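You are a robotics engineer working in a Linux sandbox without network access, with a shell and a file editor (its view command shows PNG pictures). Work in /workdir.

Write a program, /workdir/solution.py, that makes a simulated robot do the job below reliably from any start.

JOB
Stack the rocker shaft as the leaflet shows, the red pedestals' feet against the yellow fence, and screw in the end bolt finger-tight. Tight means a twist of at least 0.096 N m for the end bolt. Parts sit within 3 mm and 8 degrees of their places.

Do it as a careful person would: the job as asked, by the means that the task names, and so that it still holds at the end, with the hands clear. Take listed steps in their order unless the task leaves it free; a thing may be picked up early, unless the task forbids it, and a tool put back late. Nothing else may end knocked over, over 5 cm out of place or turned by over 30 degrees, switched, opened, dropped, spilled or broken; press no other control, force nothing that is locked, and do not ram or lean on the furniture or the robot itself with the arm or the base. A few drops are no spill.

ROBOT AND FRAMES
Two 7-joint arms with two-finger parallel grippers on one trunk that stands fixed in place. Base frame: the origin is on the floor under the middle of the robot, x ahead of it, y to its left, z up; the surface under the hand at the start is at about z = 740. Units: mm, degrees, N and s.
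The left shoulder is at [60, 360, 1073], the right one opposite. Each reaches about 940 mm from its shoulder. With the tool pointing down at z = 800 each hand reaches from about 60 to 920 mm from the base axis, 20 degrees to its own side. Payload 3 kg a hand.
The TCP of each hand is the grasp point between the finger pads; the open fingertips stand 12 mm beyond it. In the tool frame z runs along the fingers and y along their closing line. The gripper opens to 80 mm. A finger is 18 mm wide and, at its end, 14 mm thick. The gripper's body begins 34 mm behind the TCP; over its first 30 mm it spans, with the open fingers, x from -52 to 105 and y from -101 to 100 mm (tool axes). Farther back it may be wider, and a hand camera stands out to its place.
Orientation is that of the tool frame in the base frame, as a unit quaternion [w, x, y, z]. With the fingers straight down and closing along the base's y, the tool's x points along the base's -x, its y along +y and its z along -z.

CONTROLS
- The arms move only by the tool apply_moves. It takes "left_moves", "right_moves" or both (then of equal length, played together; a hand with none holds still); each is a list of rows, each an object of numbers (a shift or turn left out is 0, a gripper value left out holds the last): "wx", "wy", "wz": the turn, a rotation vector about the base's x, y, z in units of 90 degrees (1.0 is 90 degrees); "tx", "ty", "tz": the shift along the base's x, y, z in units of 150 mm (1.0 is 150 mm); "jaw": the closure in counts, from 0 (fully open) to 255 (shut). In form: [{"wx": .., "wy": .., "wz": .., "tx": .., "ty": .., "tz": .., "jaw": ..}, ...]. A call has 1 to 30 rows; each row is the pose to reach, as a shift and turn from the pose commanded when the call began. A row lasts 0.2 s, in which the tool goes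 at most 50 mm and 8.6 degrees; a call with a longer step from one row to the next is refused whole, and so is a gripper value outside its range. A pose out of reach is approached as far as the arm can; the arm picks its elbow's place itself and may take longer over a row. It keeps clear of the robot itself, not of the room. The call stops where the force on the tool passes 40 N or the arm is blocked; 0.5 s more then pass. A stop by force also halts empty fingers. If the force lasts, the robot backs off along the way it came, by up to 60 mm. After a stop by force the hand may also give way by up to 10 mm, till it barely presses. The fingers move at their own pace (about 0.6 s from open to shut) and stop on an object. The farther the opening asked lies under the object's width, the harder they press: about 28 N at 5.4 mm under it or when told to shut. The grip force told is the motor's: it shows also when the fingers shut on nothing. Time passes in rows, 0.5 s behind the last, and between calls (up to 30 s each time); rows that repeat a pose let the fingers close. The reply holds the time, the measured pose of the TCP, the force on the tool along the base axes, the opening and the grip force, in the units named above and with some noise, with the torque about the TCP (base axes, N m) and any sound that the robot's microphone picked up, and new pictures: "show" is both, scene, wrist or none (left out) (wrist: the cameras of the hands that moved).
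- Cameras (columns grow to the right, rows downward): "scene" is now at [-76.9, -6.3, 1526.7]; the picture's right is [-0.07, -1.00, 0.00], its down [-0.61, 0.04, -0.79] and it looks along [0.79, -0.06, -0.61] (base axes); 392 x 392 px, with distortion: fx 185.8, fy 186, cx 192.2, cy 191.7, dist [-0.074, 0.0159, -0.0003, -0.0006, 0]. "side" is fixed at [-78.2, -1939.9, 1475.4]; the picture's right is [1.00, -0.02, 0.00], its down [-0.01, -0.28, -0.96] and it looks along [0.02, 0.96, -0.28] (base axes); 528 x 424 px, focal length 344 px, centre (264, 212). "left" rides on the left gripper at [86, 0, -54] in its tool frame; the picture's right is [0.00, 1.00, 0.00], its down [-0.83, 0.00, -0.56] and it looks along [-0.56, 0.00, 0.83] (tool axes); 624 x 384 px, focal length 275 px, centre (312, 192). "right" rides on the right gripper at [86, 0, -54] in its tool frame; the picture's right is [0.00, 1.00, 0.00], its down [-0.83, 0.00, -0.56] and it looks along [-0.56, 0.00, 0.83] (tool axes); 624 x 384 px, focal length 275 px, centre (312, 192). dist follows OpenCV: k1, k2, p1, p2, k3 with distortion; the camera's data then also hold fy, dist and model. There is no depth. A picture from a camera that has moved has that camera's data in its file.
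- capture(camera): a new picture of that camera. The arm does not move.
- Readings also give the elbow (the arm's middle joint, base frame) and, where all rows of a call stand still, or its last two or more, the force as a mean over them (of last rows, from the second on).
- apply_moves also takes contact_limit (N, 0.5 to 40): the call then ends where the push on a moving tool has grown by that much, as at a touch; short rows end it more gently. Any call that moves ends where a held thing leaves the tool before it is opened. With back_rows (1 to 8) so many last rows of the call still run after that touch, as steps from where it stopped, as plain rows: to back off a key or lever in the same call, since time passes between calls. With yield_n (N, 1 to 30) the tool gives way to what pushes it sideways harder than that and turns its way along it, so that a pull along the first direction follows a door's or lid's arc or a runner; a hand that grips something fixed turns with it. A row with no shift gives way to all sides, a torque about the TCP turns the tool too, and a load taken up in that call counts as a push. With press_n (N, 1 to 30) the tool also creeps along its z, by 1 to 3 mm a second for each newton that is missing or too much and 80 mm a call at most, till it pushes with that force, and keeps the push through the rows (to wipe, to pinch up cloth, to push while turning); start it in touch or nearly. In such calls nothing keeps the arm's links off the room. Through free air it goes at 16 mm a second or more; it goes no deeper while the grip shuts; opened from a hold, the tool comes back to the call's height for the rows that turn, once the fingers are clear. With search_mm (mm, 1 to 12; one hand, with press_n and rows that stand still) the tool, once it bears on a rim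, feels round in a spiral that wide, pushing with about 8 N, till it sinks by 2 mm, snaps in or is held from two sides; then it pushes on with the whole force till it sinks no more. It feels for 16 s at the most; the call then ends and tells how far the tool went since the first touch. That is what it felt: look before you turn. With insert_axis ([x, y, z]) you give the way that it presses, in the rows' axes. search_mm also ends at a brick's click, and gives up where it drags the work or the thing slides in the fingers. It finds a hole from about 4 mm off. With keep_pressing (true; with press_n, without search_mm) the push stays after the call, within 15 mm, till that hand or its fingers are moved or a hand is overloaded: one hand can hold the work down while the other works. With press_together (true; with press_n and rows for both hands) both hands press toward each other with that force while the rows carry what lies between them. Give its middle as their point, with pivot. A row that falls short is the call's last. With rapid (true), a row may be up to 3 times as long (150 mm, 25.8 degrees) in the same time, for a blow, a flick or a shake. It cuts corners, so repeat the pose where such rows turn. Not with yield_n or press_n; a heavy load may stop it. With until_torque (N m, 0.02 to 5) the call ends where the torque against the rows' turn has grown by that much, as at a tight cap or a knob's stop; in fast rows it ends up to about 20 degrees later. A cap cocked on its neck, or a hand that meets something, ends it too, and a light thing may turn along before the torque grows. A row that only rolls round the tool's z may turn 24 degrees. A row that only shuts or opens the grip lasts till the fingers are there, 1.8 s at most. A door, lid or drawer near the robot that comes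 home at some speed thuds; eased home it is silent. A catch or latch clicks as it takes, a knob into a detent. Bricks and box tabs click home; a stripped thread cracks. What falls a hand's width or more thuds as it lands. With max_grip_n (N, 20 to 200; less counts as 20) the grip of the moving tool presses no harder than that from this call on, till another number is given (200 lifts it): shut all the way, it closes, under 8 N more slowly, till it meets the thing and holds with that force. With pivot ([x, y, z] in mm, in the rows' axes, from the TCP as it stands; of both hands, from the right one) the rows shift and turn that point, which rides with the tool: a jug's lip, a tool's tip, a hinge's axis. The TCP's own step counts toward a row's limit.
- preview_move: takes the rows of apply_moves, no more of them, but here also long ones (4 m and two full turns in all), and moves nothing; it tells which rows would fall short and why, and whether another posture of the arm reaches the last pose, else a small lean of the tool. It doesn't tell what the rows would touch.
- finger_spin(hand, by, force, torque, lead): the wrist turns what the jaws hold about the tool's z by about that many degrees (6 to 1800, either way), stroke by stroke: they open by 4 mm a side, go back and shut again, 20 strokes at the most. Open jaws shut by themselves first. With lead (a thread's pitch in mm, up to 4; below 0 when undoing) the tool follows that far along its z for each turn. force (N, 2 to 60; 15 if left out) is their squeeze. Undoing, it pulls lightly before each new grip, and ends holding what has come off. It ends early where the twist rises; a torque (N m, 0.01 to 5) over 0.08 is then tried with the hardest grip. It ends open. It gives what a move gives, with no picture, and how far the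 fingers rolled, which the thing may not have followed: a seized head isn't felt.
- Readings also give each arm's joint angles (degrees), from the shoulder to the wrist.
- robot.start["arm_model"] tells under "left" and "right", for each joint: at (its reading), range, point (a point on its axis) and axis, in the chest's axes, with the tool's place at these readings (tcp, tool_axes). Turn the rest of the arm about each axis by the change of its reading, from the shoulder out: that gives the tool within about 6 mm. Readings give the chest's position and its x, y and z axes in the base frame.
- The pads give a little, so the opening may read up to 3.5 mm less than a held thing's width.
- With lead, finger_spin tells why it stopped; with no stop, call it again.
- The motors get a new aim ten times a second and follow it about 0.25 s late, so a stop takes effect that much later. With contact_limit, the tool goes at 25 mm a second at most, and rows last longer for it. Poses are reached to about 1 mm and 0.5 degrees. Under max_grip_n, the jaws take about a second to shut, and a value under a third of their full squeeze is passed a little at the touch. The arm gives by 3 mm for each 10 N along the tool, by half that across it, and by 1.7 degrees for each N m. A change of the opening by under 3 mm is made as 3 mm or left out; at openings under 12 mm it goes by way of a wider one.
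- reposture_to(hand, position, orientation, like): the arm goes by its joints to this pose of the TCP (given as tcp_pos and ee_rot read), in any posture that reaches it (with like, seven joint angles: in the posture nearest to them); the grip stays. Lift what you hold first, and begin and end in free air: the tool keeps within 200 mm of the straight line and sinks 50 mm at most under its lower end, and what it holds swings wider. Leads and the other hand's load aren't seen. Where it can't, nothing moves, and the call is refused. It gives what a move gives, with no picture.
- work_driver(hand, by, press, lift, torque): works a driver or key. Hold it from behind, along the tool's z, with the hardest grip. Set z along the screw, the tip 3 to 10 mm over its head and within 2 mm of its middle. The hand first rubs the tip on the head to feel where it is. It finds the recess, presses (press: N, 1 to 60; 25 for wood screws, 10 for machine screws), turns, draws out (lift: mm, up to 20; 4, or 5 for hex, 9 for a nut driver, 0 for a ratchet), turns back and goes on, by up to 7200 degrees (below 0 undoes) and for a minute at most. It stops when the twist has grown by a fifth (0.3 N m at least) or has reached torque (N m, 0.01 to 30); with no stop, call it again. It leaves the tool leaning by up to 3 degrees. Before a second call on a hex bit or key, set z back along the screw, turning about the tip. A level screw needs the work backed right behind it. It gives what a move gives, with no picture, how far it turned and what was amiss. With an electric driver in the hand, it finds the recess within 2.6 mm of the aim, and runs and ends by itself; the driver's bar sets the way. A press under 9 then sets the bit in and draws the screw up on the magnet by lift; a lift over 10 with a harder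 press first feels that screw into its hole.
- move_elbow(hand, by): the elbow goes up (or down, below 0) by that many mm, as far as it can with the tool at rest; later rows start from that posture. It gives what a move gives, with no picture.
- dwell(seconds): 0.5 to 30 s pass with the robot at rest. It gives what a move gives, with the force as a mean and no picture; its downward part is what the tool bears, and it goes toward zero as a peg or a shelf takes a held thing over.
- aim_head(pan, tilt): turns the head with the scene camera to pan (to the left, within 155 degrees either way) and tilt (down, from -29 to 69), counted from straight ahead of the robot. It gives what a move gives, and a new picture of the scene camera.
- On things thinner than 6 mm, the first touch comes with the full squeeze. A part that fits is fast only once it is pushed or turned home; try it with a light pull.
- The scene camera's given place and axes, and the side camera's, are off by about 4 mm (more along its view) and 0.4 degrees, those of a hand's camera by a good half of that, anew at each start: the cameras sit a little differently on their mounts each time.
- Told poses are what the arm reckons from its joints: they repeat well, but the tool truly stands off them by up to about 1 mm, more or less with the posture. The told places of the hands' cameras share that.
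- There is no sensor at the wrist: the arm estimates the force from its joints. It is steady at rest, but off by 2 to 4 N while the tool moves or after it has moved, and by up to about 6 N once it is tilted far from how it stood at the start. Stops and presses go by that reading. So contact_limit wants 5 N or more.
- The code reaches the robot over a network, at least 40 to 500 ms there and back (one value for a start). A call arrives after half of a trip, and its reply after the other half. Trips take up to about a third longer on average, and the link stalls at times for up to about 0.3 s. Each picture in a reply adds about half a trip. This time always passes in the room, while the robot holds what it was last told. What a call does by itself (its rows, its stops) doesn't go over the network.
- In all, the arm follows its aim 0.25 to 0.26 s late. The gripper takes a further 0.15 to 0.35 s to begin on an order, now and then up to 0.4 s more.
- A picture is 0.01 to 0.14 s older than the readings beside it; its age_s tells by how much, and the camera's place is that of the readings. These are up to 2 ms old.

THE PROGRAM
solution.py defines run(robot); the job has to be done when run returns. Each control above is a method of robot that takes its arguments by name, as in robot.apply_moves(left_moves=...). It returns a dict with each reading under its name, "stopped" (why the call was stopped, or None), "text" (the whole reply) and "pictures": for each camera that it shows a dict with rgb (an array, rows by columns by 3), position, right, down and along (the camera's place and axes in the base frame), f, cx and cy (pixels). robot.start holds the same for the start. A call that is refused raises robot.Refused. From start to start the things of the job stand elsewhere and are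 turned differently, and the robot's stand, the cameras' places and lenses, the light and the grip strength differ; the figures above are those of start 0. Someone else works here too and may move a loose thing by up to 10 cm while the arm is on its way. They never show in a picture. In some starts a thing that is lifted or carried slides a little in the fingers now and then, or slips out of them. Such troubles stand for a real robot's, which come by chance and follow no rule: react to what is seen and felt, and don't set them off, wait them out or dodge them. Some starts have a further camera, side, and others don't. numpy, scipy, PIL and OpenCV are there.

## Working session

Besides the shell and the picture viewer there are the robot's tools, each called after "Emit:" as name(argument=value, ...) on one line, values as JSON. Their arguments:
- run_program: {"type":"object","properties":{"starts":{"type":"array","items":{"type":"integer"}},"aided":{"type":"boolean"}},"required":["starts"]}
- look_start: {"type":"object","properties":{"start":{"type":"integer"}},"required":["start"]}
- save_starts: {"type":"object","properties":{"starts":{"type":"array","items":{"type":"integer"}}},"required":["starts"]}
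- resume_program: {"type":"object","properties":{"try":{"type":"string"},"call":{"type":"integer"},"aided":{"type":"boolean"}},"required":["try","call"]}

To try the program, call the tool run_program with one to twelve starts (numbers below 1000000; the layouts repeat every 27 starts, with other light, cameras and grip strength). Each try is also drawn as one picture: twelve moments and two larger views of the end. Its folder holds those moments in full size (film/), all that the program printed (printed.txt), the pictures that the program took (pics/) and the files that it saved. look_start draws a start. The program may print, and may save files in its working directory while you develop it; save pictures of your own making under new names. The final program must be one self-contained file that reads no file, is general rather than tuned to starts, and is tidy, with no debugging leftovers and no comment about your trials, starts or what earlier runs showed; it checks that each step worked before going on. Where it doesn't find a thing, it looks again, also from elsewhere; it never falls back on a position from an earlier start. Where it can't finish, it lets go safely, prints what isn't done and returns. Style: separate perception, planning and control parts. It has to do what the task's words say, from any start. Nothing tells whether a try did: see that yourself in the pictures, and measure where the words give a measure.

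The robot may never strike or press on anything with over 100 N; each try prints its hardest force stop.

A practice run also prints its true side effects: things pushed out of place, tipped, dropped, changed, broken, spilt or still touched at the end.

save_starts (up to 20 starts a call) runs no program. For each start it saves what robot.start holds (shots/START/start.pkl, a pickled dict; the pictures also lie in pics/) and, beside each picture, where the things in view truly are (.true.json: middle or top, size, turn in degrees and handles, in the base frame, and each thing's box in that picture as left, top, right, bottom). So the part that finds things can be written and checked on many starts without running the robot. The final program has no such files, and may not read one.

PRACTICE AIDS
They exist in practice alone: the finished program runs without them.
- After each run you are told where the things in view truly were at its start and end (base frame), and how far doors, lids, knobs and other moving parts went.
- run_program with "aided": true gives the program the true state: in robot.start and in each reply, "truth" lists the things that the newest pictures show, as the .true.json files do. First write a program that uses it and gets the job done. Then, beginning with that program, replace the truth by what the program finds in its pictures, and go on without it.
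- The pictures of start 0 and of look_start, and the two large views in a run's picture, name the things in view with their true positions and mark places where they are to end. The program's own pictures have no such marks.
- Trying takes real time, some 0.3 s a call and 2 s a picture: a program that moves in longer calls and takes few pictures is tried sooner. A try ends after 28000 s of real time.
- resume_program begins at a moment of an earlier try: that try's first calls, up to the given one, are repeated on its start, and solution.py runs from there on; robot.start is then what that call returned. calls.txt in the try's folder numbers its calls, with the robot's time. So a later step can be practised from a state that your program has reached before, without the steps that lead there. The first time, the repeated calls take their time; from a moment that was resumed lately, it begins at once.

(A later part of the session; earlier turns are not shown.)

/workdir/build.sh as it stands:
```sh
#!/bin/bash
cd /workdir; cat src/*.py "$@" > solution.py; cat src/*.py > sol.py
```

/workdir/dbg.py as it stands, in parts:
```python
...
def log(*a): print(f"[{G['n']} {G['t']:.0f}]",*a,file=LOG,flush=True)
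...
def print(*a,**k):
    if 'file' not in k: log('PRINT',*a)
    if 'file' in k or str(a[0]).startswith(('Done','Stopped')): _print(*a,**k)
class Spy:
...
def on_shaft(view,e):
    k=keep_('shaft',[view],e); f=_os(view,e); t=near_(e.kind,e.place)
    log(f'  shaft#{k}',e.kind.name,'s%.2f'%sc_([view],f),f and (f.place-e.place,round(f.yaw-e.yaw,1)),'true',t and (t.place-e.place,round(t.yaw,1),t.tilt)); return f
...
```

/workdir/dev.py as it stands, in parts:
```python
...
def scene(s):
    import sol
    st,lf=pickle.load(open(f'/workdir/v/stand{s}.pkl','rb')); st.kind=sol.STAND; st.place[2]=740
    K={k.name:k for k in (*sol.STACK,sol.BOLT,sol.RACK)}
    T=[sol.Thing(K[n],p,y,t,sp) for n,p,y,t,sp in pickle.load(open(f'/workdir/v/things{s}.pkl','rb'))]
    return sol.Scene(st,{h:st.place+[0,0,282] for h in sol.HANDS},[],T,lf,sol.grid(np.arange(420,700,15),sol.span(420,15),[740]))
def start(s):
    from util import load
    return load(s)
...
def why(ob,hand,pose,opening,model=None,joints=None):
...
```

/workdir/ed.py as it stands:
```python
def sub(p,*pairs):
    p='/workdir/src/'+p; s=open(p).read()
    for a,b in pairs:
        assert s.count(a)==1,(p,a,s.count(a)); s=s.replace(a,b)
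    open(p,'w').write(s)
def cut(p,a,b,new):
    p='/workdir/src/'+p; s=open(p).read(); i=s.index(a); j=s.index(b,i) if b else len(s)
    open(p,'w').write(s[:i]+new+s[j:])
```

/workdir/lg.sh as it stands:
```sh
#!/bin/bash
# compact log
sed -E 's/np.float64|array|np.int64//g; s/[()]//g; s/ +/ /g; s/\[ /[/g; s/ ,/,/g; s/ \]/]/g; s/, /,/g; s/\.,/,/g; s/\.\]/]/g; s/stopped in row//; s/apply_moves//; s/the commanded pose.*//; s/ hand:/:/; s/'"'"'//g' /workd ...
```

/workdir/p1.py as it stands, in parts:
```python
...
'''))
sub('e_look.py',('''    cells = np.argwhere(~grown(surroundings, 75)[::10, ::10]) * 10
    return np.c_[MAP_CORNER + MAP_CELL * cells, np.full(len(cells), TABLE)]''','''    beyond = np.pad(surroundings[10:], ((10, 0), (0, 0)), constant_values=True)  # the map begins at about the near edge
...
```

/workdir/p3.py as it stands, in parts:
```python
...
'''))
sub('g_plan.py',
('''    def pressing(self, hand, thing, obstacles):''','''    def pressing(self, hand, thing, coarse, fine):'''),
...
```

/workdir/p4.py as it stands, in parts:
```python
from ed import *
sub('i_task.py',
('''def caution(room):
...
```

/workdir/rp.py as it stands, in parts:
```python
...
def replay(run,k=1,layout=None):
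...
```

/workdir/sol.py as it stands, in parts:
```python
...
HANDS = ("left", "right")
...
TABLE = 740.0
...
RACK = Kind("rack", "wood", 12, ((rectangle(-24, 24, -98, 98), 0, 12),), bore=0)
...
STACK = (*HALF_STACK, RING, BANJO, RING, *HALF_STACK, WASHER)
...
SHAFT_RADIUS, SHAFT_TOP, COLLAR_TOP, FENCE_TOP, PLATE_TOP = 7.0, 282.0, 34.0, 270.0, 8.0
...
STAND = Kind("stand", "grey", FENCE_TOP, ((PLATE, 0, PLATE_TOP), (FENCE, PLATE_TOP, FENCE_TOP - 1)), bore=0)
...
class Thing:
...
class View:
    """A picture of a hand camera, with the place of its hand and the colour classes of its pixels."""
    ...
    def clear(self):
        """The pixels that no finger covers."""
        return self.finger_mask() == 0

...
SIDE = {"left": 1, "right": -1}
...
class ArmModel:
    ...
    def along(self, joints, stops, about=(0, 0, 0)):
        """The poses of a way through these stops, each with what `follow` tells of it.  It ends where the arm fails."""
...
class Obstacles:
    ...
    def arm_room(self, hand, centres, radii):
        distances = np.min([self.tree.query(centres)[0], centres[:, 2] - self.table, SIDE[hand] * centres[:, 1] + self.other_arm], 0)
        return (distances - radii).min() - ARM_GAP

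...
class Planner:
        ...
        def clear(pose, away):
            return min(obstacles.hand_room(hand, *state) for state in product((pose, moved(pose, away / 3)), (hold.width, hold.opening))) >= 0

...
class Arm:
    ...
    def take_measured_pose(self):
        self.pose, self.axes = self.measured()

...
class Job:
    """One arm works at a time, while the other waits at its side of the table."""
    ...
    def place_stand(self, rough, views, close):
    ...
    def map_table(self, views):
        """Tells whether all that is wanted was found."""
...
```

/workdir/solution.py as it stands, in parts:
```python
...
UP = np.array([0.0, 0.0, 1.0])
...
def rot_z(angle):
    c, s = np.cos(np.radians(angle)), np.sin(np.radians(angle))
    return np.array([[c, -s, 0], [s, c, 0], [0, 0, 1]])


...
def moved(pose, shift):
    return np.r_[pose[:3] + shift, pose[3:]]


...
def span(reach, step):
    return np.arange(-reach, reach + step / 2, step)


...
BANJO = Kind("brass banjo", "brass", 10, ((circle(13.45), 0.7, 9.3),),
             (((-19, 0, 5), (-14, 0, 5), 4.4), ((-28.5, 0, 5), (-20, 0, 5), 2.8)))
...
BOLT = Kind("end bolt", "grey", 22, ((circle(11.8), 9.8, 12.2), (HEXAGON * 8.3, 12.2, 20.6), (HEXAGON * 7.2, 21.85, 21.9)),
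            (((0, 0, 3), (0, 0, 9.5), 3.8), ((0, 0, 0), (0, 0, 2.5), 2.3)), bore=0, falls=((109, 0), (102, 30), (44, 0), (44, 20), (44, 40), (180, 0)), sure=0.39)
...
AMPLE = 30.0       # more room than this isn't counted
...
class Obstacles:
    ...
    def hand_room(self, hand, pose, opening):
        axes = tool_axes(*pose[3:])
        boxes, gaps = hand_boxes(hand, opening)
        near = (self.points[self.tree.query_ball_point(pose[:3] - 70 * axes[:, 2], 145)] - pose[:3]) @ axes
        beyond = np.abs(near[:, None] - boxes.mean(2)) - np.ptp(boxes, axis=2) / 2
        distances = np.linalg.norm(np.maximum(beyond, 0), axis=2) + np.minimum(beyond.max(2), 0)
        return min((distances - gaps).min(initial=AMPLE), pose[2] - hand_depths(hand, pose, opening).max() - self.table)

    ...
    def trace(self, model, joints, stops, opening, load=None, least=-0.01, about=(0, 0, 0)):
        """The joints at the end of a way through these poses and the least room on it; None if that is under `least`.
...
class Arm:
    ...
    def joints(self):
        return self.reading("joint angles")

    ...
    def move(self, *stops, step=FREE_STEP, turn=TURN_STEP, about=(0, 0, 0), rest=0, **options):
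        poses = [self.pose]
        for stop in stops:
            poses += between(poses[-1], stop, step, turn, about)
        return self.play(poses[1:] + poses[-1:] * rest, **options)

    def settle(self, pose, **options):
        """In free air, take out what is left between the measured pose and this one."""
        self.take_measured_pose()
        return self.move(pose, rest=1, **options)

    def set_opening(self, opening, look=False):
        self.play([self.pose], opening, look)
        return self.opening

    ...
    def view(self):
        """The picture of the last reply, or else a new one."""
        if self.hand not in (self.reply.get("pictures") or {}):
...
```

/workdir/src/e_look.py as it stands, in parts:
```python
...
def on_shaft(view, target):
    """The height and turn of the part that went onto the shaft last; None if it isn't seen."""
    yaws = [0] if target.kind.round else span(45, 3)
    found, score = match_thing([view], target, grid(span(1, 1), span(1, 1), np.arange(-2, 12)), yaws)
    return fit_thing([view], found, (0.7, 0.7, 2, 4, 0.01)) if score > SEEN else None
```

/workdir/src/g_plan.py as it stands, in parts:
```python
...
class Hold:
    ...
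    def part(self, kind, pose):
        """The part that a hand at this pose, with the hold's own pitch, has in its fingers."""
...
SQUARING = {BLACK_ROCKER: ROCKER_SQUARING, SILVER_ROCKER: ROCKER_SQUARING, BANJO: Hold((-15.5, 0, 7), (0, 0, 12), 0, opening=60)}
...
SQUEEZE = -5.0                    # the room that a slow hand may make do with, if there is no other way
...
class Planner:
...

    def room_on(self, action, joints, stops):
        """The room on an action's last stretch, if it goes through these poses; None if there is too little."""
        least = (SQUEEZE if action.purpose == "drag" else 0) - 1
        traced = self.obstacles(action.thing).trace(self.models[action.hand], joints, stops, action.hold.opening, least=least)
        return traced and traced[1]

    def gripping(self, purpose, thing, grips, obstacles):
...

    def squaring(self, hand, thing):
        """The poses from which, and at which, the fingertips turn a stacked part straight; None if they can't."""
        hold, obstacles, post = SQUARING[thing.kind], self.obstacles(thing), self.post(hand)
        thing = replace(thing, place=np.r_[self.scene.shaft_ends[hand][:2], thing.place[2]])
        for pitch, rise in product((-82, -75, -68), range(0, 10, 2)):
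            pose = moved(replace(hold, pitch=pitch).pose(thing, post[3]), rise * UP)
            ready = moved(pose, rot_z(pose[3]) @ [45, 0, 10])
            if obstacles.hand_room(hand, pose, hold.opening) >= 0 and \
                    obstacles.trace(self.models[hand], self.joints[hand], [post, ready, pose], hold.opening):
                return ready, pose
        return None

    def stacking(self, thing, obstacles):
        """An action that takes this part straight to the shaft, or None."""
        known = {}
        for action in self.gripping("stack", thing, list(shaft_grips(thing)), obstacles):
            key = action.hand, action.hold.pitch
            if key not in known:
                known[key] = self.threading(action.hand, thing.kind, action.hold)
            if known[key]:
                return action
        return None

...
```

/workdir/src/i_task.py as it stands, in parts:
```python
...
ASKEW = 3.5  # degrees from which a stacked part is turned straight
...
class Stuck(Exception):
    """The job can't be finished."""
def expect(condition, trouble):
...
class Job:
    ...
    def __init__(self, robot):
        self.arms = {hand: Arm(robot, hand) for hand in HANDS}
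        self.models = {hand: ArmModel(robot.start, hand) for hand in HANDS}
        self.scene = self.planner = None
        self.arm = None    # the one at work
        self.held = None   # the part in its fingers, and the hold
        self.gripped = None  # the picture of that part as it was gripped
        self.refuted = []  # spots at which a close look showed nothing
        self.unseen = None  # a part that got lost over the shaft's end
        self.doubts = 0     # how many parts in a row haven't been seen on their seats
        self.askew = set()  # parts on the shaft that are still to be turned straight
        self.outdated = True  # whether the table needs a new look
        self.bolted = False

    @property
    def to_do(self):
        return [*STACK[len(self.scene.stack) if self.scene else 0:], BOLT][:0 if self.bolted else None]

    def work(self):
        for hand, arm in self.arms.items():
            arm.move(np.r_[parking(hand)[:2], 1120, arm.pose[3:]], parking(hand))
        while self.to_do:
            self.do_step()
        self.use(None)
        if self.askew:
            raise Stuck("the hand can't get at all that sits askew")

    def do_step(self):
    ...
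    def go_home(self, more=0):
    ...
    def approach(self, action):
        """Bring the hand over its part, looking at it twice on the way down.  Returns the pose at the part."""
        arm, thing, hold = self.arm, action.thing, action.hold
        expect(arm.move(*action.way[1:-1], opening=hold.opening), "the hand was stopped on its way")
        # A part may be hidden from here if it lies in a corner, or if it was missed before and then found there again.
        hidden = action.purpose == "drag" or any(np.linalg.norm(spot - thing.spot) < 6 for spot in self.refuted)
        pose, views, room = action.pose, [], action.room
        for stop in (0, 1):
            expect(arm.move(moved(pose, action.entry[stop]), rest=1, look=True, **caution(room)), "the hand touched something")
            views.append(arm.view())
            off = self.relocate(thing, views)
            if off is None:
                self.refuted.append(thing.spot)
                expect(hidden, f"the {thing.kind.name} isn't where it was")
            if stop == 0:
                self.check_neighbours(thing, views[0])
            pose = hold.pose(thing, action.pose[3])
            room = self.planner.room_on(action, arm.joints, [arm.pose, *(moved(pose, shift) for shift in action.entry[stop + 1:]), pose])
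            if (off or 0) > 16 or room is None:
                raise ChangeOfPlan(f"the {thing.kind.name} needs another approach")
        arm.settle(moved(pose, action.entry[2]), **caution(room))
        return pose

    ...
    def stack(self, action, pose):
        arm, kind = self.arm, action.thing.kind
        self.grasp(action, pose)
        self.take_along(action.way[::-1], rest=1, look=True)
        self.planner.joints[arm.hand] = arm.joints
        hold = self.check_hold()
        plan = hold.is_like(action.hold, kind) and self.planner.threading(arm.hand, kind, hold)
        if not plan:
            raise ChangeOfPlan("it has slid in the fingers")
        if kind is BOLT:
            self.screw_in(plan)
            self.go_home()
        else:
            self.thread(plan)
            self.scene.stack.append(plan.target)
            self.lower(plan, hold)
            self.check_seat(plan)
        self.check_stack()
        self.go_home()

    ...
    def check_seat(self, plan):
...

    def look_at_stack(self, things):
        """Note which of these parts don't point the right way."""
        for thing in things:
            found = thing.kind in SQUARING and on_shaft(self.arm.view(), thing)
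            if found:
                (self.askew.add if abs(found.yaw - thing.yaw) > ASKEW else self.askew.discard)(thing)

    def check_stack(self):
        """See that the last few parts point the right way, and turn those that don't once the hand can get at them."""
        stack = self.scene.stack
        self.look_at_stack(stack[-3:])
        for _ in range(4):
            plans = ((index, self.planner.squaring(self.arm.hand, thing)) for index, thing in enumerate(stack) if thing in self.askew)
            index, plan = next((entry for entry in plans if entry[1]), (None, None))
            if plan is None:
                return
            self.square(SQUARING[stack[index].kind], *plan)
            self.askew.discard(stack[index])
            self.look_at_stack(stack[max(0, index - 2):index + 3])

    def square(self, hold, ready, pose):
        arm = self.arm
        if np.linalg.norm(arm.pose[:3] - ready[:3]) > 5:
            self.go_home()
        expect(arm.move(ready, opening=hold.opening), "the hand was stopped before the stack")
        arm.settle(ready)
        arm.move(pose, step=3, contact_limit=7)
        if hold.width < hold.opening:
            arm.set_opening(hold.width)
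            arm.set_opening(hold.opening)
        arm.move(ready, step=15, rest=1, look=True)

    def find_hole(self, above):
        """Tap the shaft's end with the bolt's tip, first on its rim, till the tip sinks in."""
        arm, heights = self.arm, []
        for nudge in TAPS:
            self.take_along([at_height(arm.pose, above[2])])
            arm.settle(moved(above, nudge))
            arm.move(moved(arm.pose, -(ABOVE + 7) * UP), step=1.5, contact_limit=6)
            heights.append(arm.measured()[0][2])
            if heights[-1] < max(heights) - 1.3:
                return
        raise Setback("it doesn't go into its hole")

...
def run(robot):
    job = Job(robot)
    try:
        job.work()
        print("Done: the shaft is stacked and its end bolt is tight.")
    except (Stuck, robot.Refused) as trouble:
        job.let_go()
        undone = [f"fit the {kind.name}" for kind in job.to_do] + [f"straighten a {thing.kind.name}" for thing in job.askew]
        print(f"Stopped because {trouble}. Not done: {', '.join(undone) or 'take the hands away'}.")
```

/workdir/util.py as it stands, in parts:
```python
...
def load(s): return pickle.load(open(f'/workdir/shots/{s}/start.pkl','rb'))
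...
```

```bash
cd /workdir && ./lg.sh 034_start21 | grep -E "PRINT|ACTION|SURVEY|stop|shaft#" | cut -c1-220 | head -120
```

```text
[15 56] SURVEY#1 True 20 [709.6 -100. 740] 0.0 {left: [709.9,-100,1020.2],right: [709.3,-99.9,1021]} [end bolt,[581,-290,754],0.0]
[15 56] ACTION 0 black rocker drag,right,blue spring,[847.6,-49.8,810.9,196,-20.5,-55.7],room 12,open 80,[864.6,-114.6,740],0.0 72s
[21 97] PRINT Trouble: the blue spring needs another approach.
[23 103] ACTION 0 black rocker carry,right,red pedestal,[771,-250.9,755.5,87,0,0],room 26,open 56,[435,-195,740],0.0 113s
[33 161] stop  5 [443.5 -194.5 755] [1.4 -0.4 2.4] 42.6  8 right: the force on the tool changed by as much as was asked; the commanded 
[41 176] ACTION 0 black rocker drag,right,silver rocker,[822.5,-101.5,792.3,120.5,29,-32.7],room 10,open 80,[791.5,-256,740],0.0 13s
[49 209] stop  5 [822.9 -101.3 793.2] [0.8 -2.2 3] 79.5  17 right: the force on the tool changed by as much as was asked; the commanded
[58 231] ACTION 0 black rocker stack,right,black rocker,[607.8,132.2,753.5,-3,0,0],room 30,open 80,None 12s
[80 304] shaft#12 black rocker s0.44 [1.4,0.3,0.6],4.2 true [0.5,0.1,1],4.0,0
[80 304] shaft#13 black rocker s0.44 [1.4,0.3,0.6],4.2 true [0.5,0.1,1],4.0,0
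[85 314] ACTION 1 red pedestal stack,right,red pedestal,[452.3,-194.3,758,180.2,0,0],room 30,open 51,None 1s
[106 364] shaft#17 red pedestal s0.60 [-0.2,0.1,2.6],-1.3 true [0.2,0.1,0],-1.0,2
[106 364] shaft#18 black rocker s0.35 [1.3,0.3,1],4.1 true [0.5,0.1,1],4.0,0
[111 374] ACTION 2 silver rocker stack,left,silver rocker,[529.6,-65.8,755.1,-91.5,-15,0],room 30,open 80,None 1s
[130 422] stop  20 [699.9 -94.9 962.9] [-25.8 29.9 -0.9] 45.1  4 left: the force on the tool changed by as much as was asked; the commanded p
[135 436] shaft#22 silver rocker s0.40 [-1.1,0.1,2.5],43.5 true [0.3,0.2,1.8],43.0,0
[135 436] shaft#23 black rocker s0.00 None true [0.5,0.1,1],4.0,0
[135 436] shaft#24 silver rocker s0.40 [-1.1,0.1,2.5],43.5 true [0.3,0.2,1.8],43.0,0
[143 454] stop  7 [687.2 -105.8 784.4] [-1.3 -0.4 -1.8] 33.6  16 left: the force on the tool changed by as much as was asked; the commanded 
[144 455] shaft#25 black rocker s0.00 None true [1.7,-0,1],2.0,0
[144 455] shaft#26 silver rocker s0.44 [-0.7,-0.1,2],41.8 true [0.4,0.3,1.8],41.0,0
[152 472] stop  7 [678.2 -105.6 812.2] [-2.2 3.8 -1] 33.9  15 left: the force on the tool changed by as much as was asked; the commanded 
[153 473] shaft#27 black rocker s0.30 [-1.7,0.4,1.1],6.4 true [1.7,-0,1],2.0,0
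[153 473] shaft#28 silver rocker s0.40 [0.1,-0.3,1.6],45.2 true [0.2,0.2,1.8],44.0,0
[161 491] stop  7 [687.2 -105.6 784.5] [-1.8 2.4 -1.5] 33.6  16 left: the force on the tool changed by as much as was asked; the commanded 
[162 492] shaft#29 black rocker s0.00 None true [1.7,-0,1],2.0,0
[162 492] shaft#30 silver rocker s0.43 [0,-0.2,1.7],45.0 true [0.2,0.2,1.8],44.0,0
[167 505] stop  7 [677.6 -106.7 815.7] [-1.9 2.4 -3] 33.9  14 left: the force on the tool changed by as much as was asked; the commanded 
[168 507] shaft#31 black rocker s0.30 [1.7,0.4,-0.3],2.0 true [1.7,-0,1],2.0,0
[168 507] shaft#32 silver rocker s0.41 [-0.1,-0.5,1.8],47.7 true [-0.1,0.1,1.8],47.0,0
[173 516] ACTION 3 blue spring stack,right,blue spring,[838.2,-297.8,755.1,195,-15,0],room 30,open 34,None 3s
[196 575] shaft#36 blue spring s0.47 [1.4,0.2,-1.6],5.7 true [0.7,-0.1,1],151.0,0
[196 575] shaft#37 silver rocker s0.35 [0,-0.3,3],47.1 true [-0.1,0.1,1.8],47.0,0
[204 593] stop  7 [677.2 -106.9 814.6] [-0.2 -0.6 -0.8] 34.2  14 right: the force on the tool changed by as much as was asked; the commanded
[205 595] shaft#38 black rocker s0.32 [1.8,0.5,0.8],2.0 true [1.7,-0,1],2.0,0
[205 595] shaft#39 silver rocker s0.40 [0,-0.1,2.5],47.7 true [-0.1,0.1,1.8],47.0,0
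[208 602] stop  7 [678.1 -105.8 814.4] [-1. 0.1 1.5] 34.2  15 right: the force on the tool changed by as much as was asked; the commanded
[209 604] shaft#40 black rocker s0.31 [1.7,0.7,1.2],1.4 true [1.7,-0,1],2.0,0
[209 604] shaft#41 silver rocker s0.40 [-0.1,-0.1,2.7],48.1 true [-0.1,0.1,1.8],47.0,0
[212 610] stop  7 [677.6 -106.2 815] [-1.1 1.5 0.7] 34.2  14 right: the force on the tool changed by as much as was asked; the commanded
[213 612] shaft#42 black rocker s0.35 [1.3,0.5,1.3],1.7 true [1.7,-0,1],2.0,0
[213 612] shaft#43 silver rocker s0.42 [-0.3,-0.3,2.5],48.1 true [-0.1,0.1,1.8],47.0,0
[216 619] stop  7 [679.3 -104.2 814.2] [-0.1 -0.3 1.8] 34.2  15 right: the force on the tool changed by as much as was asked; the commanded
[217 621] shaft#44 black rocker s0.33 [1.7,0.7,0.8],2.1 true [1.7,-0,1],2.0,0
[217 621] shaft#45 silver rocker s0.43 [0,-0,2.6],45.8 true [0.2,0.2,1.8],44.0,0
[221 640] ACTION 4 silver rocker stack,left,silver rocker,[682.2,116.4,755.1,-181.5,-15,0],room 30,open 80,None 0s
[244 696] shaft#49 silver rocker s0.45 [-1.1,-0.1,2.8],3.5 true [-0,0.1,1.8],3.0,0
[244 696] shaft#50 silver rocker s0.00 None true [0.2,0.2,1.8],44.0,0
[244 696] shaft#51 silver rocker s0.45 [-1.1,-0.1,2.8],3.5 true [-0,0.1,1.8],3.0,0
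[252 713] stop  7 [677.8 -106.8 813.9] [-1.7 2.9 -1.7] 33.9  14 left: the force on the tool changed by as much as was asked; the commanded 
[253 715] shaft#52 black rocker s0.00 None true [1.7,-0,1],2.0,0
[253 715] shaft#53 silver rocker s0.33 [0.6,-0.3,1],47.5 true [-0,0.1,1.8],46.0,0
[253 715] shaft#54 silver rocker s0.45 [-0.5,-0.3,1.6],5.0 true [-0.2,0.2,1.8],5.0,0
[256 721] stop  7 [676.4 -107.6 815.2] [-0.3 2.6 -3.6] 33.9  13 left: the force on the tool changed by as much as was asked; the commanded 
[257 723] shaft#55 black rocker s0.00 None true [1.7,-0,1],2.0,0
[257 723] shaft#56 silver rocker s0.32 [0.9,-0.2,0.6],47.6 true [-0,0.1,1.8],46.0,0
[257 723] shaft#57 silver rocker s0.46 [-1.7,-0.2,2.4],5.9 true [-0.2,0.2,1.8],5.0,0
[260 730] stop  7 [677.6 -107.1 814.4] [-0.7 1.4 -2.5] 33.9  14 left: the force on the tool changed by as much as was asked; the commanded 
[261 732] shaft#58 black rocker s0.00 None true [1.7,-0,1],2.0,0
[261 732] shaft#59 silver rocker s0.33 [0.9,-0.2,0.6],47.5 true [-0,0.1,1.8],46.0,0
[261 732] shaft#60 silver rocker s0.45 [-1.7,-0.1,2.3],5.3 true [-0.2,0.2,1.8],5.0,0
[264 738] stop  7 [677.6 -106.8 814.6] [-2.4 0.6 -4] 33.9  14 left: the force on the tool changed by as much as was asked; the commanded 
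[265 740] shaft#61 black rocker s0.00 None true [1.7,-0,1],2.0,0
[265 740] shaft#62 silver rocker s0.34 [0.6,0,0.8],47.0 true [-0,0.1,1.8],46.0,0
[265 740] shaft#63 silver rocker s0.45 [-1.2,-0,1.8],4.3 true [-0.1,0.2,1.8],4.0,0
[270 750] ACTION 5 red pedestal stack,right,red pedestal,[710.1,-346.9,758,157.5,0,0],room 30,open 51,None 0s
[293 807] shaft#67 red pedestal s0.61 [1.1,-0.1,1.6],-0.5 true [0.2,0.1,1],-1.0,1
[293 807] shaft#68 silver rocker s0.40 [-0.4,0.1,3.4],4.6 true [-0.1,0.2,1.8],4.0,0
[301 824] stop  7 [678.5 -104.9 813.6] [-0.4 1.4 1.6] 34.2  15 right: the force on the tool changed by as much as was asked; the commanded
[302 826] shaft#69 black rocker s0.33 [1.4,0.8,1.2],2.1 true [1.7,-0,1],2.0,0
[302 826] shaft#70 silver rocker s0.38 [0,0.1,2.4],48.0 true [-0.1,0.1,1.8],47.0,0
[302 826] shaft#71 silver rocker s0.38 [-1.8,0.4,3.2],5.1 true [-0.1,0.2,1.8],4.0,0
[305 833] stop  7 [680. -103.1 813.8] [-0.7 -0.1 0.1] 34.2  16 right: the force on the tool changed by as much as was asked; the commanded
[306 835] shaft#72 black rocker s0.29 [1.3,0.6,1.2],2.1 true [1.7,-0,1],2.0,0
[306 835] shaft#73 silver rocker s0.39 [-0.6,0,2.9],39.6 true [0.6,0.3,1.8],39.0,0
[306 835] shaft#74 silver rocker s0.36 [-1,0.4,2.6],-3.1 true [0.5,-0.1,1.8],-3.0,0
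[309 842] stop  7 [680.7 -106.4 814.9] [2.1 -1.4 0.9] 34.2  15 right: the force on the tool changed by as much as was asked; the commanded
[310 844] shaft#75 black rocker s0.35 [0.7,0.4,1.6],2.4 true [1.7,-0,1],2.0,0
[310 844] shaft#76 silver rocker s0.39 [-0.3,-0.2,2.5],12.2 true [0.3,0.4,1.8],11.0,0
[310 844] shaft#77 silver rocker s0.35 [-1.4,-0.1,3],-23.5 true [0.1,-0.3,1.8],-24.0,0
[314 853] shaft#78 black rocker s0.33 [1.3,0.6,0.9],2.4 true [1.7,-0,1],2.0,0
[314 853] shaft#79 silver rocker s0.44 [-1,0.3,3.2],2.0 true [1.2,0.1,1.8],1.0,0
[314 853] shaft#80 silver rocker s0.34 [-0.6,0.3,2.5],-33.1 true [0.6,0,1.8],-33.0,0
[318 872] ACTION 6 black rocker stack,right,black rocker,[776.3,36.6,755.1,207,-15,0],room 5,open 80,None 1s
[334 922] stop  None [695.1 -92.9 1005.1] [-10.2 6.5 2.2] 37.5  9 right: the held thing left the tool; 
[342 939] shaft#84 black rocker s0.44 [1.5,-0.3,0.5],42.3 true [1,0.1,1],41.0,0
[342 939] shaft#85 silver rocker s0.00 None true [0.6,0,1.8],-33.0,0
[342 939] shaft#86 black rocker s0.44 [1.5,-0.3,0.5],42.3 true [1,0.1,1],41.0,0
[353 958] PRINT Stopped because test over. Not done: fit the copper ring,fit the brass banjo,fit the copper ring,fit the black rocker,fit the red pedestal,fit the silver rocker,fit the blue spring,fit the silver rocker,f
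```

```bash
cd /workdir && cp -r src src_bak034 && cat ed.py && cat > p5.py <<'EOF'
from ed import *
sub('g_plan.py',
('''    def room_on(self, action, joints, stops):
        """The room on an action's last stretch, if it goes through these poses; None if there is too little."""
        least = (SQUEEZE if action.purpose == "drag" else 0) - 1
        traced = self.obstacles(action.thing).trace(self.models[action.hand], joints, stops, action.hold.opening, least=least)
        return traced and traced[1]
''','''    def room_on(self, hand, joints, stops, opening, without=None):
        """The least room on a way through these poses; far below zero if the arm can't follow it."""
        traced = self.obstacles(without).trace(self.models[hand], joints, stops, opening, least=-AMPLE)
        return traced[1] if traced else -AMPLE
'''))
cut('g_plan.py','    def squaring(self','    def stacking(self','''    def squaring(self, hand, thing, turn=0.0):
        """The way on which the fingertips turn a stacked part straight; None if there is none.  It ends before the part."""
        hold, obstacles, post = SQUARING[thing.kind], self.obstacles(thing), self.post(hand)
        thing = replace(thing, place=np.r_[self.scene.shaft_ends[hand][:2], thing.place[2]])
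        # A push would jam on a rocker's end that points far to the front, so that is first swept aside.
        aside = 0 if thing.kind is BANJO or abs(turn) < 12 else 28 if turn > 0 else -48
        shifts = np.array([[45, aside, 10], [9, aside, 0], [9, 0, 0], [0, 0, 0], [45, 0, 10]])
        for pitch, rise in product((-82, -75, -68), range(0, 10, 2)):
            pose = moved(replace(hold, pitch=pitch).pose(thing, post[3]), rise * UP)
            way = [moved(pose, rot_z(pose[3]) @ shift) for shift in shifts]
            if obstacles.hand_room(hand, pose, hold.opening) >= 0 and \\
                    obstacles.trace(self.models[hand], self.joints[hand], [post, way[-1], *way], hold.opening):
                return way
        return None

''')
sub('e_look.py',("yaws = [0] if target.kind.round else span(45, 3)","yaws = [0] if target.kind.round else np.arange(-75, 52, 3)"),
("The height and turn of the part that went onto the shaft last","The height and turn of a part on the shaft"))
sub('i_task.py',
('''            room = self.planner.room_on(action, arm.joints, [arm.pose, *(moved(pose, shift) for shift in action.entry[stop + 1:]), pose])
            if (off or 0) > 16 or room is None:
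''','''            ahead = [arm.pose, *(moved(pose, shift) for shift in action.entry[stop + 1:]), pose]
            room = self.planner.room_on(arm.hand, arm.joints, ahead, hold.opening, thing)
            # A way into a corner has no room to spare, so it is kept to unless the part is well off.
            bearable = dragged and (room > SQUEEZE - 1 or np.linalg.norm(pose[:3] - action.pose[:3]) < 4)
            if (off or 0) > 16 or (room < -1 and not bearable):
'''),
('''        arm, thing, hold = self.arm, action.thing, action.hold
        expect(arm.move(*action.way[1:-1]''','''        arm, thing, hold, dragged = self.arm, action.thing, action.hold, action.purpose == "drag"
        expect(arm.move(*action.way[1:-1]'''),
('''hidden = action.purpose == "drag" or any''','''hidden = dragged or any'''),
('''        self.askew = set()  # parts on the shaft that are still to be turned straight
''','''        self.askew = {}     # parts on the shaft that aren't known to be straight, with their turns as last seen
'''),
('''        if self.askew:
            raise Stuck("the hand can't get at all that sits askew")
''','''        if self.crooked:
            raise Stuck("a part on the shaft stays askew")
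'''),
('''    def work(self):''','''    @property
    def crooked(self):
        return [thing for thing, turn in self.askew.items() if abs(turn) > 2 * ASKEW]

    def work(self):'''),
('for thing in job.askew]','for thing in job.crooked]'),
('''            self.check_seat(plan)
        self.check_stack()
''','''            self.check_seat(plan)
        self.check_stack(self.scene.stack if self.to_do == [BOLT] else self.scene.stack[-1:])
'''))
cut('i_task.py','    def look_at_stack(self','    def find_hole(self','''    def look_at_stack(self, things):
        """Note which of these parts don't point the right way."""
        for thing in things:
            found = thing.kind in SQUARING and on_shaft(self.arm.view(), thing)
            if found:
                self.askew[thing] = found.yaw - thing.yaw
                if abs(self.askew[thing]) < ASKEW:
                    del self.askew[thing]

    def check_stack(self, unchecked):
        """See that these parts point the right way, and turn those that don't once the hand can get at them."""
        stack = self.scene.stack
        self.askew = {thing: 0.0 for thing in unchecked if thing.kind in SQUARING} | self.askew
        self.look_at_stack(stack[-3:])
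        for index, thing in enumerate(stack):  # upward, as a part takes those on it along when it turns
            for attempt in range(4):
                way = thing in self.askew and self.planner.squaring(self.arm.hand, thing, self.askew[thing])
                if not way:
                    break
                if attempt:
                    self.square(SQUARING[thing.kind], way)
                    del self.askew[thing]
                else:
                    self.face_stack(way[-1], SQUARING[thing.kind].opening)
                self.look_at_stack(stack[index:index + (3 if attempt else 1)])

    def face_stack(self, pose, opening):
        arm = self.arm
        if arm.pose[4] > -60 or self.planner.room_on(arm.hand, arm.joints, [arm.pose, pose], opening) < 0:
            self.go_home()
        expect(arm.move(pose, opening=opening, rest=1, look=True), "the hand was stopped before the stack")

    def square(self, hold, way):
        arm = self.arm
        arm.settle(way[0])
        arm.move(*way[1:-1], step=3, contact_limit=7)
        if hold.width < hold.opening:
            arm.set_opening(hold.width)
            arm.set_opening(hold.opening)
        arm.move(way[-1], step=15, rest=1, look=True)

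''')
EOF
python p5.py && ./build.sh dbg.py && python -c "import ast;ast.parse(open('solution.py').read())" && cat runs/034_start21/calls.txt | sed -n '128,137p;330,344p' | cut -c1-160; cat x_first.py; sed -n 1,90p src/d_fit.py
```

```text
def sub(p,*pairs):
    p='/workdir/src/'+p; s=open(p).read()
    for a,b in pairs:
        assert s.count(a)==1,(p,a,s.count(a)); s=s.replace(a,b)
    open(p,'w').write(s)
def cut(p,a,b,new):
    p='/workdir/src/'+p; s=open(p).read(); i=s.index(a); j=s.index(b,i) if b else len(s)
    open(p,'w').write(s[:i]+new+s[j:])
128 418.2 s apply_moves
129 419.3 s apply_moves
130 422.2 s apply_moves
131 425.3 s apply_moves
132 431.7 s apply_moves
133 433.4 s apply_moves
134 435.2 s apply_moves
135 436.5 s apply_moves
136 439.8 s apply_moves
137 441.9 s apply_moves
330 912.3 s apply_moves
331 914.8 s apply_moves
332 916.1 s apply_moves
333 918.8 s apply_moves
334 922.0 s apply_moves
335 924.9 s apply_moves
336 926.0 s apply_moves
337 927.1 s apply_moves
338 928.2 s apply_moves
339 933.7 s apply_moves
340 935.5 s apply_moves
341 937.4 s apply_moves
342 938.7 s apply_moves
343 941.9 s apply_moves
344 944.2 s apply_moves
_act=Job.act
def act(self,kind):
    if not any(t.kind is SPRING and t.place[0]>self.scene.stand.place[0]+55 and abs(t.place[1]-self.scene.stand.place[1])<95 for t in self.scene.things) or G['t']>900: raise Stuck('test over')
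    _act(self,kind)
Job.act=act

# ======================================================================================================
# Perception: the exact pose of one thing
# ======================================================================================================


def hidden(kind, points, eye):
    """Which points the thing itself covers, all in the thing's frame."""
    rays = (eye - points) / np.linalg.norm(eye - points, axis=1, keepdims=True)
    spots = points[:, None] + np.array([0.3, 1.5, 3, 5, 8, 12, 17])[:, None] * rays[:, None]
    covered = np.zeros(spots.shape[:2], bool)
    for hull, (_, bottom, top) in zip(kind.hulls, kind.slabs):
        inside = (spots[..., :2] @ hull[:, :2].T + hull[:, 2]).max(-1) < -0.3
        covered |= inside & (spots[..., 2] > bottom - 0.01) & (spots[..., 2] < top + 0.01)
    return covered.any(1)


def visible_edges(thing, eye):
    """Points on the edges that a camera at `eye` sees of the thing, and their tangents, in the thing's frame."""
    eye = (eye - thing.place) @ thing.axes
    kind, pieces = thing.kind, []
    for (points, tangents), (outline, bottom, top) in zip(kind.rims, kind.slabs):
        facing = np.cross(eye - points, tangents)[:, 2] > 0
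        for z, open_to_eye in ((top, eye[2] > top), (bottom, eye[2] < bottom)):
            shown = facing | open_to_eye
            pieces.append((points[shown] + (z - top) * UP, tangents[shown]))
        sides = np.roll(outline, -1, 0) - outline
        unit_sides = sides / np.linalg.norm(sides, axis=1, keepdims=True)
        facing = (eye[0] - outline[:, 0]) * sides[:, 1] > (eye[1] - outline[:, 1]) * sides[:, 0]
        sharp = (unit_sides * np.roll(unit_sides, 1, 0)).sum(1) < 0.55
        for corner in outline[(facing != np.roll(facing, 1)) | facing & sharp]:
            if (top - bottom) * np.linalg.norm(eye[:2] - corner) > 3 * abs(eye[2]):
                heights = np.arange(bottom + 1.5, top - 1, max(2.5, (top - bottom) / 30))
                pieces.append((np.r_[corner, 0] + heights[:, None] * UP, np.tile(UP, (len(heights), 1))))
    if kind.bore:
        pieces.append(along_outline(circle(kind.bore), kind.slabs[0][2 if eye[2] > 0 else 1], 2.5))
    for start, end, radius in kind.rods:
        start, axis = np.array(start, float), np.subtract(end, start)
        across = np.cross(axis, eye - start)
        shares = np.linspace(0.15, 0.85, max(3, int(np.linalg.norm(axis) / 2)))[:, None]
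        for side in (-radius, radius):
            pieces.append((start + shares * axis + side * across / np.linalg.norm(across),
                           np.tile(axis / np.linalg.norm(axis), (len(shares), 1))))
    points, tangents = joined(*pieces)
    shown = ~hidden(kind, points, eye)
    return points[shown], tangents[shown]


def match_thing(views, guess, shifts, yaws=(0,), spins=(0,)):
    """Of these changes to the guessed pose, the one whose edges lie best on those of the pictures."""
    best = (-np.inf, guess)
    for yaw, spin in product(yaws, spins):
        thing, score = replace(guess, yaw=guess.yaw + yaw, spin=guess.spin + spin), 0
        for view in views:
            points, tangents = visible_edges(thing, view.eye)
            normals = normals_of(*(view.project(thing.world(p)) for p in (points, points + 0.1 * tangents)))
            pixels = view.project(thing.world(points) + shifts[:, None])
            doubled = np.c_[normals[:, 0] ** 2 - normals[:, 1] ** 2, 2 * normals[:, 0] * normals[:, 1]]
            score = score + sum(view.lookup(image, pixels) * share for image, share in zip(view.grain, doubled.T)).mean(1)
        if score.max() > best[0]:
            best = (score.max(), replace(thing, place=thing.place + shifts[score.argmax()]))
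    return best[1], best[0] / len(views)


def colour_share(views, thing):
    """How much of the thing has its colour in these pictures."""
    points = thing.middle + 0.85 * (thing.world(thing.kind.cloud) - thing.middle)
    shown, clear = np.sum([[view.lookup(image, view.project(points)).sum() for image in (view.colour(thing.kind.colour) * view.clear, view.clear)]
                           for view in views], 0)
    return shown / max(clear, 1)


def fit_thing(views, guess, spread):
    """Fine pose of a thing; `spread` tells how far x, y, z, yaw and spin may stray."""
    edges = [visible_edges(guess, view.eye) for view in views]

    def posed(change):
        return replace(guess, place=guess.place + change[:3], yaw=guess.yaw + change[3], spin=guess.spin + change[4])

    def model(change):
        thing = posed(change)
        return [(view.project(thing.world(points)), view.project(thing.world(points + 0.1 * tangents)))
                for view, (points, tangents) in zip(views, edges)]

    return posed(fit_edges([view.contrast for view in views], model, np.zeros(5), np.array(spread, float), (3, 1.5, 1.5), 0.08,
                           usable=lambda k, pixels: views[k].lookup(views[k].clear, pixels)))
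```

```bash
cd /workdir && cat > x_sq.py <<'EOF'
import sys; sys.path.insert(0,'/workdir')
def resumed(robot,run,k,n,hand,keep_things=True):
    import util
    raws,(nm,p,y,t,sp),_=pickle.load(open(f'/workdir/runs/{run}/{k:03d}_survey.pkl','rb'))
    s=int(run.split('start')[1])
    robot.start=dict(util.load(s%27),**robot.start) if 'arm_model' not in robot.start else robot.start
    job=Job(robot)
    for r,h,me in raws: job.arms[h].mount_error[:]=me
    V=[View(*r) for r in raws]; st=Thing(STAND,p,y)
    job.place_stand(st,V,{h:[v for v,r in zip(V,raws) if r[1]==h][-2:] for h in HANDS})
    job.map_table(V); sc=job.scene
    if not keep_things: sc.things=[t for t in sc.things if t.kind is RACK]
    for kind in STACK[:n]: sc.stack.append(Thing(kind,np.r_[sc.shaft_ends[hand][:2],sc.seat+sc.shaft_ends[hand][2]-TABLE-SHAFT_TOP],sc.stand.yaw))
    for h,a in job.arms.items(): a.pose[3]=-180*SIDE[h]; a.take_measured_pose()
    job.arm=job.arms[hand]; job.outdated=False
    return job
def run(robot):
    robot=Spy(robot)
    try:
        late=robot.start['t']>800
        job=resumed(robot,'034_start21',1,7 if late else 3,'right' if late else 'left',False)
        job.check_stack(job.scene.stack if late else job.scene.stack[-1:])
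        job.go_home(); log(job.askew)
    except Exception: log(traceback.format_exc())
EOF
./build.sh dbg.py x_sq.py
```

```text
(no output)
```

Emit:
resume_program(try="034_start21", call=342, aided=true)

```text
start 21: the program ran to its end; ended at 973 s after 5 calls; force stops 0; side effects: none; picture: runs/035_start21/film.png
truly, at the start (base frame, mm): exhaust rocker middle [614.0, 132.0, 747.0], turned 87.0 degrees; rocker pedestal middle [702.0, -201.0, 749.0], turned -27.0 degrees; intake rocker middle [530.0, -70.0, 747.0], turned -2.0 degrees; spacer spring middle [855.0, -81.0, 750.0], turned 34.0 degrees; intake rocker middle [680.0, 117.0, 747.0], turned -90.0 degrees; rocker pedestal middle [702.0, -344.0, 749.0], turned -113.0 degrees; exhaust rocker middle [654.0, -7.0, 747.0], turned -82.0 degrees; copper ring middle [521.0, -146.0, 766.0], turned -56.0 degrees; oil feed banjo middle [799.0, -487.0, 745.0], turned 84.0 degrees; copper ring middle [546.0, -189.0, 766.0], turned -65.0 degrees; exhaust rocker middle [774.0, 34.0, 747.0], turned -62.0 degrees; rocker pedestal middle [772.0, -252.0, 749.0], turned -93.0 degrees; intake rocker middle [740.0, 125.0, 747.0], turned -113.0 degrees; spacer spring middle [841.0, -298.0, 750.0], turned 84.0 degrees; intake rocker middle [795.0, -102.0, 747.0], turned 78.0 degrees; rocker pedestal middle [813.0, -350.0, 749.0], turned -71.0 degrees
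truly, at the end (base frame, mm): exhaust rocker middle [709.0, -105.0, 781.0], turned -88.0 degrees; rocker pedestal middle [702.0, -201.0, 749.0], turned -27.0 degrees; intake rocker middle [709.0, -105.0, 813.0], turned -89.0 degrees; spacer spring middle [855.0, -81.0, 750.0], turned 34.0 degrees; intake rocker middle [706.0, -103.0, 847.0], turned -123.0 degrees; rocker pedestal middle [718.0, -100.0, 863.0], turned -93.0 degrees; exhaust rocker middle [654.0, -7.0, 747.0], turned -82.0 degrees; copper ring middle [521.0, -146.0, 766.0], turned -56.0 degrees; oil feed banjo middle [799.0, -487.0, 745.0], turned 84.0 degrees; copper ring middle [546.0, -189.0, 766.0], turned -65.0 degrees; exhaust rocker middle [712.0, -105.0, 879.0], turned -49.0 degrees; rocker pedestal middle [718.0, -100.0, 797.0], turned -92.0 degrees; intake rocker middle [740.0, 125.0, 747.0], turned -113.0 degrees; spacer spring middle [710.0, -99.0, 830.0], turned 17.0 degrees; intake rocker middle [795.0, -250.0, 747.0], turned 78.0 degrees; rocker pedestal middle [813.0, -350.0, 749.0], turned -71.0 degrees
```

```bash
cd /workdir && ./lg.sh 035_start21 | cut -c1-220 | head -60
```

```text
[0 0] SURVEY#1 True 20 [709.7 -100. 740] 0.0 {left: [710,-100,1020.5],right: [709.3,-99.9,1021]} [end bolt,[581,-290,754],0.0]
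[0 0] shaft#2 silver rocker s0.00 None true None
[0 0] shaft#3 black rocker s0.43 [1.9,-0.5,0.5],42.3 true None
[1 954] shaft#4 silver rocker s0.43 [0,-0.2,2.5],1.9 true [1.8,-0,1],1.0,0
[5 973] {Thingkind=Kindname=black rocker,colour=any,height=14,slabs=[[12.6,0],
 [12.1,3.3],
 [10.9,6.3],
 [8.9,8.9],
 [6.3,10.9],
 [3.3,12.1],
 [0,12.6],
 [-3.3,12.1],
 [-6.3,10.9],
 [-8.9,8.9],
 [-10.9,6.3],
 [-12.1,3.3],
 [-12.6,0],
 [-12.1,-3.3],
 [-10.9,-6.3],
 [-8.9,-8.9],
 [-6.3,-10.9],
 [-3.3,-12.1],
 [-0,-12.6],
 [3.3,-12.1],
 [6.3,-10.9],
 [8.9,-8.9],
 [10.9,-6.3],
 [12.1,-3.3]],0.8,13.2,[[-8.8,-9],
 [-2.2,-35.8],
 [3.9,-38.9],
 [8.6,-33.9],
 [6.2,-27.6],
 [9,-9]],2.2,11.8,[[8.7,9],
 [5.2,20],
 [-5.2,20],
 [-8.7,9]],2.7,11.3,rods=-5.5,24,7,5.5,24,7,4.4,6,24,7,14,24,7,2,-16,24,7,-11,24,7,2,-10.5,24,7,-6,24,7,4.8,bore=6.8,round=False,falls=180,180,90,180,90,0,sure=0.42,place=[709.3,-99.9,773],yaw=0.01854280605317827,tilt=0.
 [12.1,3.3],
 [10.9,6.3],
 [8.9,8.9],
 [6.3,10.9],
 [3.3,12.1],
 [0,12.6],
 [-3.3,12.1],
 [-6.3,10.9],
 [-8.9,8.9],
 [-10.9,6.3],
 [-12.1,3.3],
 [-12.6,0],
 [-12.1,-3.3],
 [-10.9,-6.3],
 [-8.9,-8.9],
 [-6.3,-10.9],
 [-3.3,-12.1],
 [-0,-12.6],
 [3.3,-12.1],
 [6.3,-10.9],
 [8.9,-8.9],
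 [10.9,-6.3],
 [12.1,-3.3]],0.8,13.2,[[-8.8,-9],
 [-2.2,-35.8],
```

```bash
cd /workdir && cat > t49.py <<'EOF'
from rp import *
P,V=replay('034_start21',1); sc=P.scene
sc.things=[t for t in sc.things if t.kind is RACK]
for n in (7,18):
  sc.stack.clear()
  for kind in STACK[:n]: sc.stack.append(Thing(kind,np.r_[sc.stand.place[:2],sc.seat],sc.stand.yaw))
  for hand in HANDS:
    for t in sc.stack:
      if t.kind in SQUARING:
        W=[P.squaring(hand,t,turn) for turn in (0,40,-40)]
        print(n,hand,t.kind.name,t.place[2],[w and (round(w[3][2]-t.place[2],1),w[3][4]) for w in W])
        if W[0] is None:
          hold=SQUARING[t.kind]; ob=P.obstacles(t); pose=replace(hold,pitch=-82).pose(t,P.post(hand)[3]); j=P.joints[hand]
          for x,r in P.models[hand].along(j,[P.post(hand),moved(pose,rot_z(pose[3])@[45,0,10]),pose]):
            if r is None or min(ob.arm_room(hand,*r[1]),ob.hand_room(hand,x,hold.opening))<0: print('    ',x.round(),why(ob,hand,x,hold.opening,P.models[hand],j)); break
            j=r[0]
EOF
OMP_NUM_THREADS=1 python t49.py
```

```text
7 left black rocker 774.0 [(np.float64(17.6), np.float64(-75.0)), (np.float64(17.6), np.float64(-75.0)), (np.float64(17.6), np.float64(-75.0))]
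7 left silver rocker 806.0 [(np.float64(8.4), np.float64(-82.0)), (np.float64(8.4), np.float64(-82.0)), (np.float64(8.4), np.float64(-82.0))]
7 left silver rocker 840.0 [(np.float64(8.4), np.float64(-82.0)), (np.float64(8.4), np.float64(-82.0)), (np.float64(8.4), np.float64(-82.0))]
7 left black rocker 872.0 [(np.float64(8.4), np.float64(-82.0)), (np.float64(8.4), np.float64(-82.0)), (np.float64(8.4), np.float64(-82.0))]
7 right black rocker 774.0 [None, None, None]
     [ 646. -115.  792.  194.  -82.    0.] hdl:-1.1@[ 528. -141.  768.] arm0,8:-11 j[  54.   45.  -25.  124. -160.   63.   11.]
7 right silver rocker 806.0 [(np.float64(8.4), np.float64(-82.0)), (np.float64(8.4), np.float64(-82.0)), (np.float64(8.4), np.float64(-82.0))]
7 right silver rocker 840.0 [None, None, None]
     [ 645. -114.  881.  192.  -77.    0.]  UNREACH
7 right black rocker 872.0 [None, None, None]
     [ 644. -113.  915.  192.  -75.    0.]  UNREACH
18 left black rocker 774.0 [(np.float64(17.6), np.float64(-75.0)), (np.float64(17.6), np.float64(-75.0)), (np.float64(17.6), np.float64(-75.0))]
18 left silver rocker 806.0 [(np.float64(8.4), np.float64(-82.0)), (np.float64(8.4), np.float64(-82.0)), (np.float64(8.4), np.float64(-82.0))]
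18 left silver rocker 840.0 [(np.float64(8.4), np.float64(-82.0)), (np.float64(8.4), np.float64(-82.0)), (np.float64(8.4), np.float64(-82.0))]
18 left black rocker 872.0 [(np.float64(8.4), np.float64(-82.0)), (np.float64(8.4), np.float64(-82.0)), (np.float64(8.4), np.float64(-82.0))]
18 left brass banjo 891.0 [(np.float64(8.7), np.float64(-82.0)), (np.float64(8.7), np.float64(-82.0)), (np.float64(8.7), np.float64(-82.0))]
18 left black rocker 906.0 [(np.float64(8.4), np.float64(-82.0)), (np.float64(8.4), np.float64(-82.0)), (np.float64(8.4), np.float64(-82.0))]
18 left silver rocker 938.0 [(np.float64(8.4), np.float64(-82.0)), (np.float64(8.4), np.float64(-82.0)), (np.float64(8.4), np.float64(-82.0))]
18 left silver rocker 972.0 [(np.float64(8.4), np.float64(-82.0)), (np.float64(8.4), np.float64(-82.0)), (np.float64(8.4), np.float64(-82.0))]
18 left black rocker 1004.0 [(np.float64(8.4), np.float64(-82.0)), (np.float64(8.4), np.float64(-82.0)), (np.float64(8.4), np.float64(-82.0))]
18 right black rocker 774.0 [None, None, None]
     [ 646. -115.  792.  194.  -82.    0.] hdl:-1.1@[ 528. -141.  768.] arm0,8:-11 j[  54.   45.  -25.  124. -160.   63.   11.]
18 right silver rocker 806.0 [(np.float64(8.4), np.float64(-82.0)), (np.float64(8.4), np.float64(-82.0)), (np.float64(8.4), np.float64(-82.0))]
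18 right silver rocker 840.0 [None, None, None]
     [ 645. -114.  881.  192.  -77.    0.]  UNREACH
18 right black rocker 872.0 [None, None, None]
     [ 644. -113.  915.  192.  -75.    0.]  UNREACH
18 right brass banjo 891.0 [(np.float64(8.7), np.float64(-82.0)), (np.float64(8.7), np.float64(-82.0)), (np.float64(8.7), np.float64(-82.0))]
18 right black rocker 906.0 [(np.float64(10.7), np.float64(-68.0)), (np.float64(16.7), np.float64(-68.0)), (np.float64(10.7), np.float64(-68.0))]
18 right silver rocker 938.0 [(np.float64(10.7), np.float64(-68.0)), (np.float64(10.7), np.float64(-68.0)), (np.float64(10.7), np.float64(-68.0))]
18 right silver rocker 972.0 [(np.float64(9.6), np.float64(-75.0)), (np.float64(10.7), np.float64(-68.0)), (np.float64(9.6), np.float64(-75.0))]
18 right black rocker 1004.0 [(np.float64(9.6), np.float64(-75.0)), (np.float64(9.6), np.float64(-75.0)), (np.float64(9.6), np.float64(-75.0))]
```

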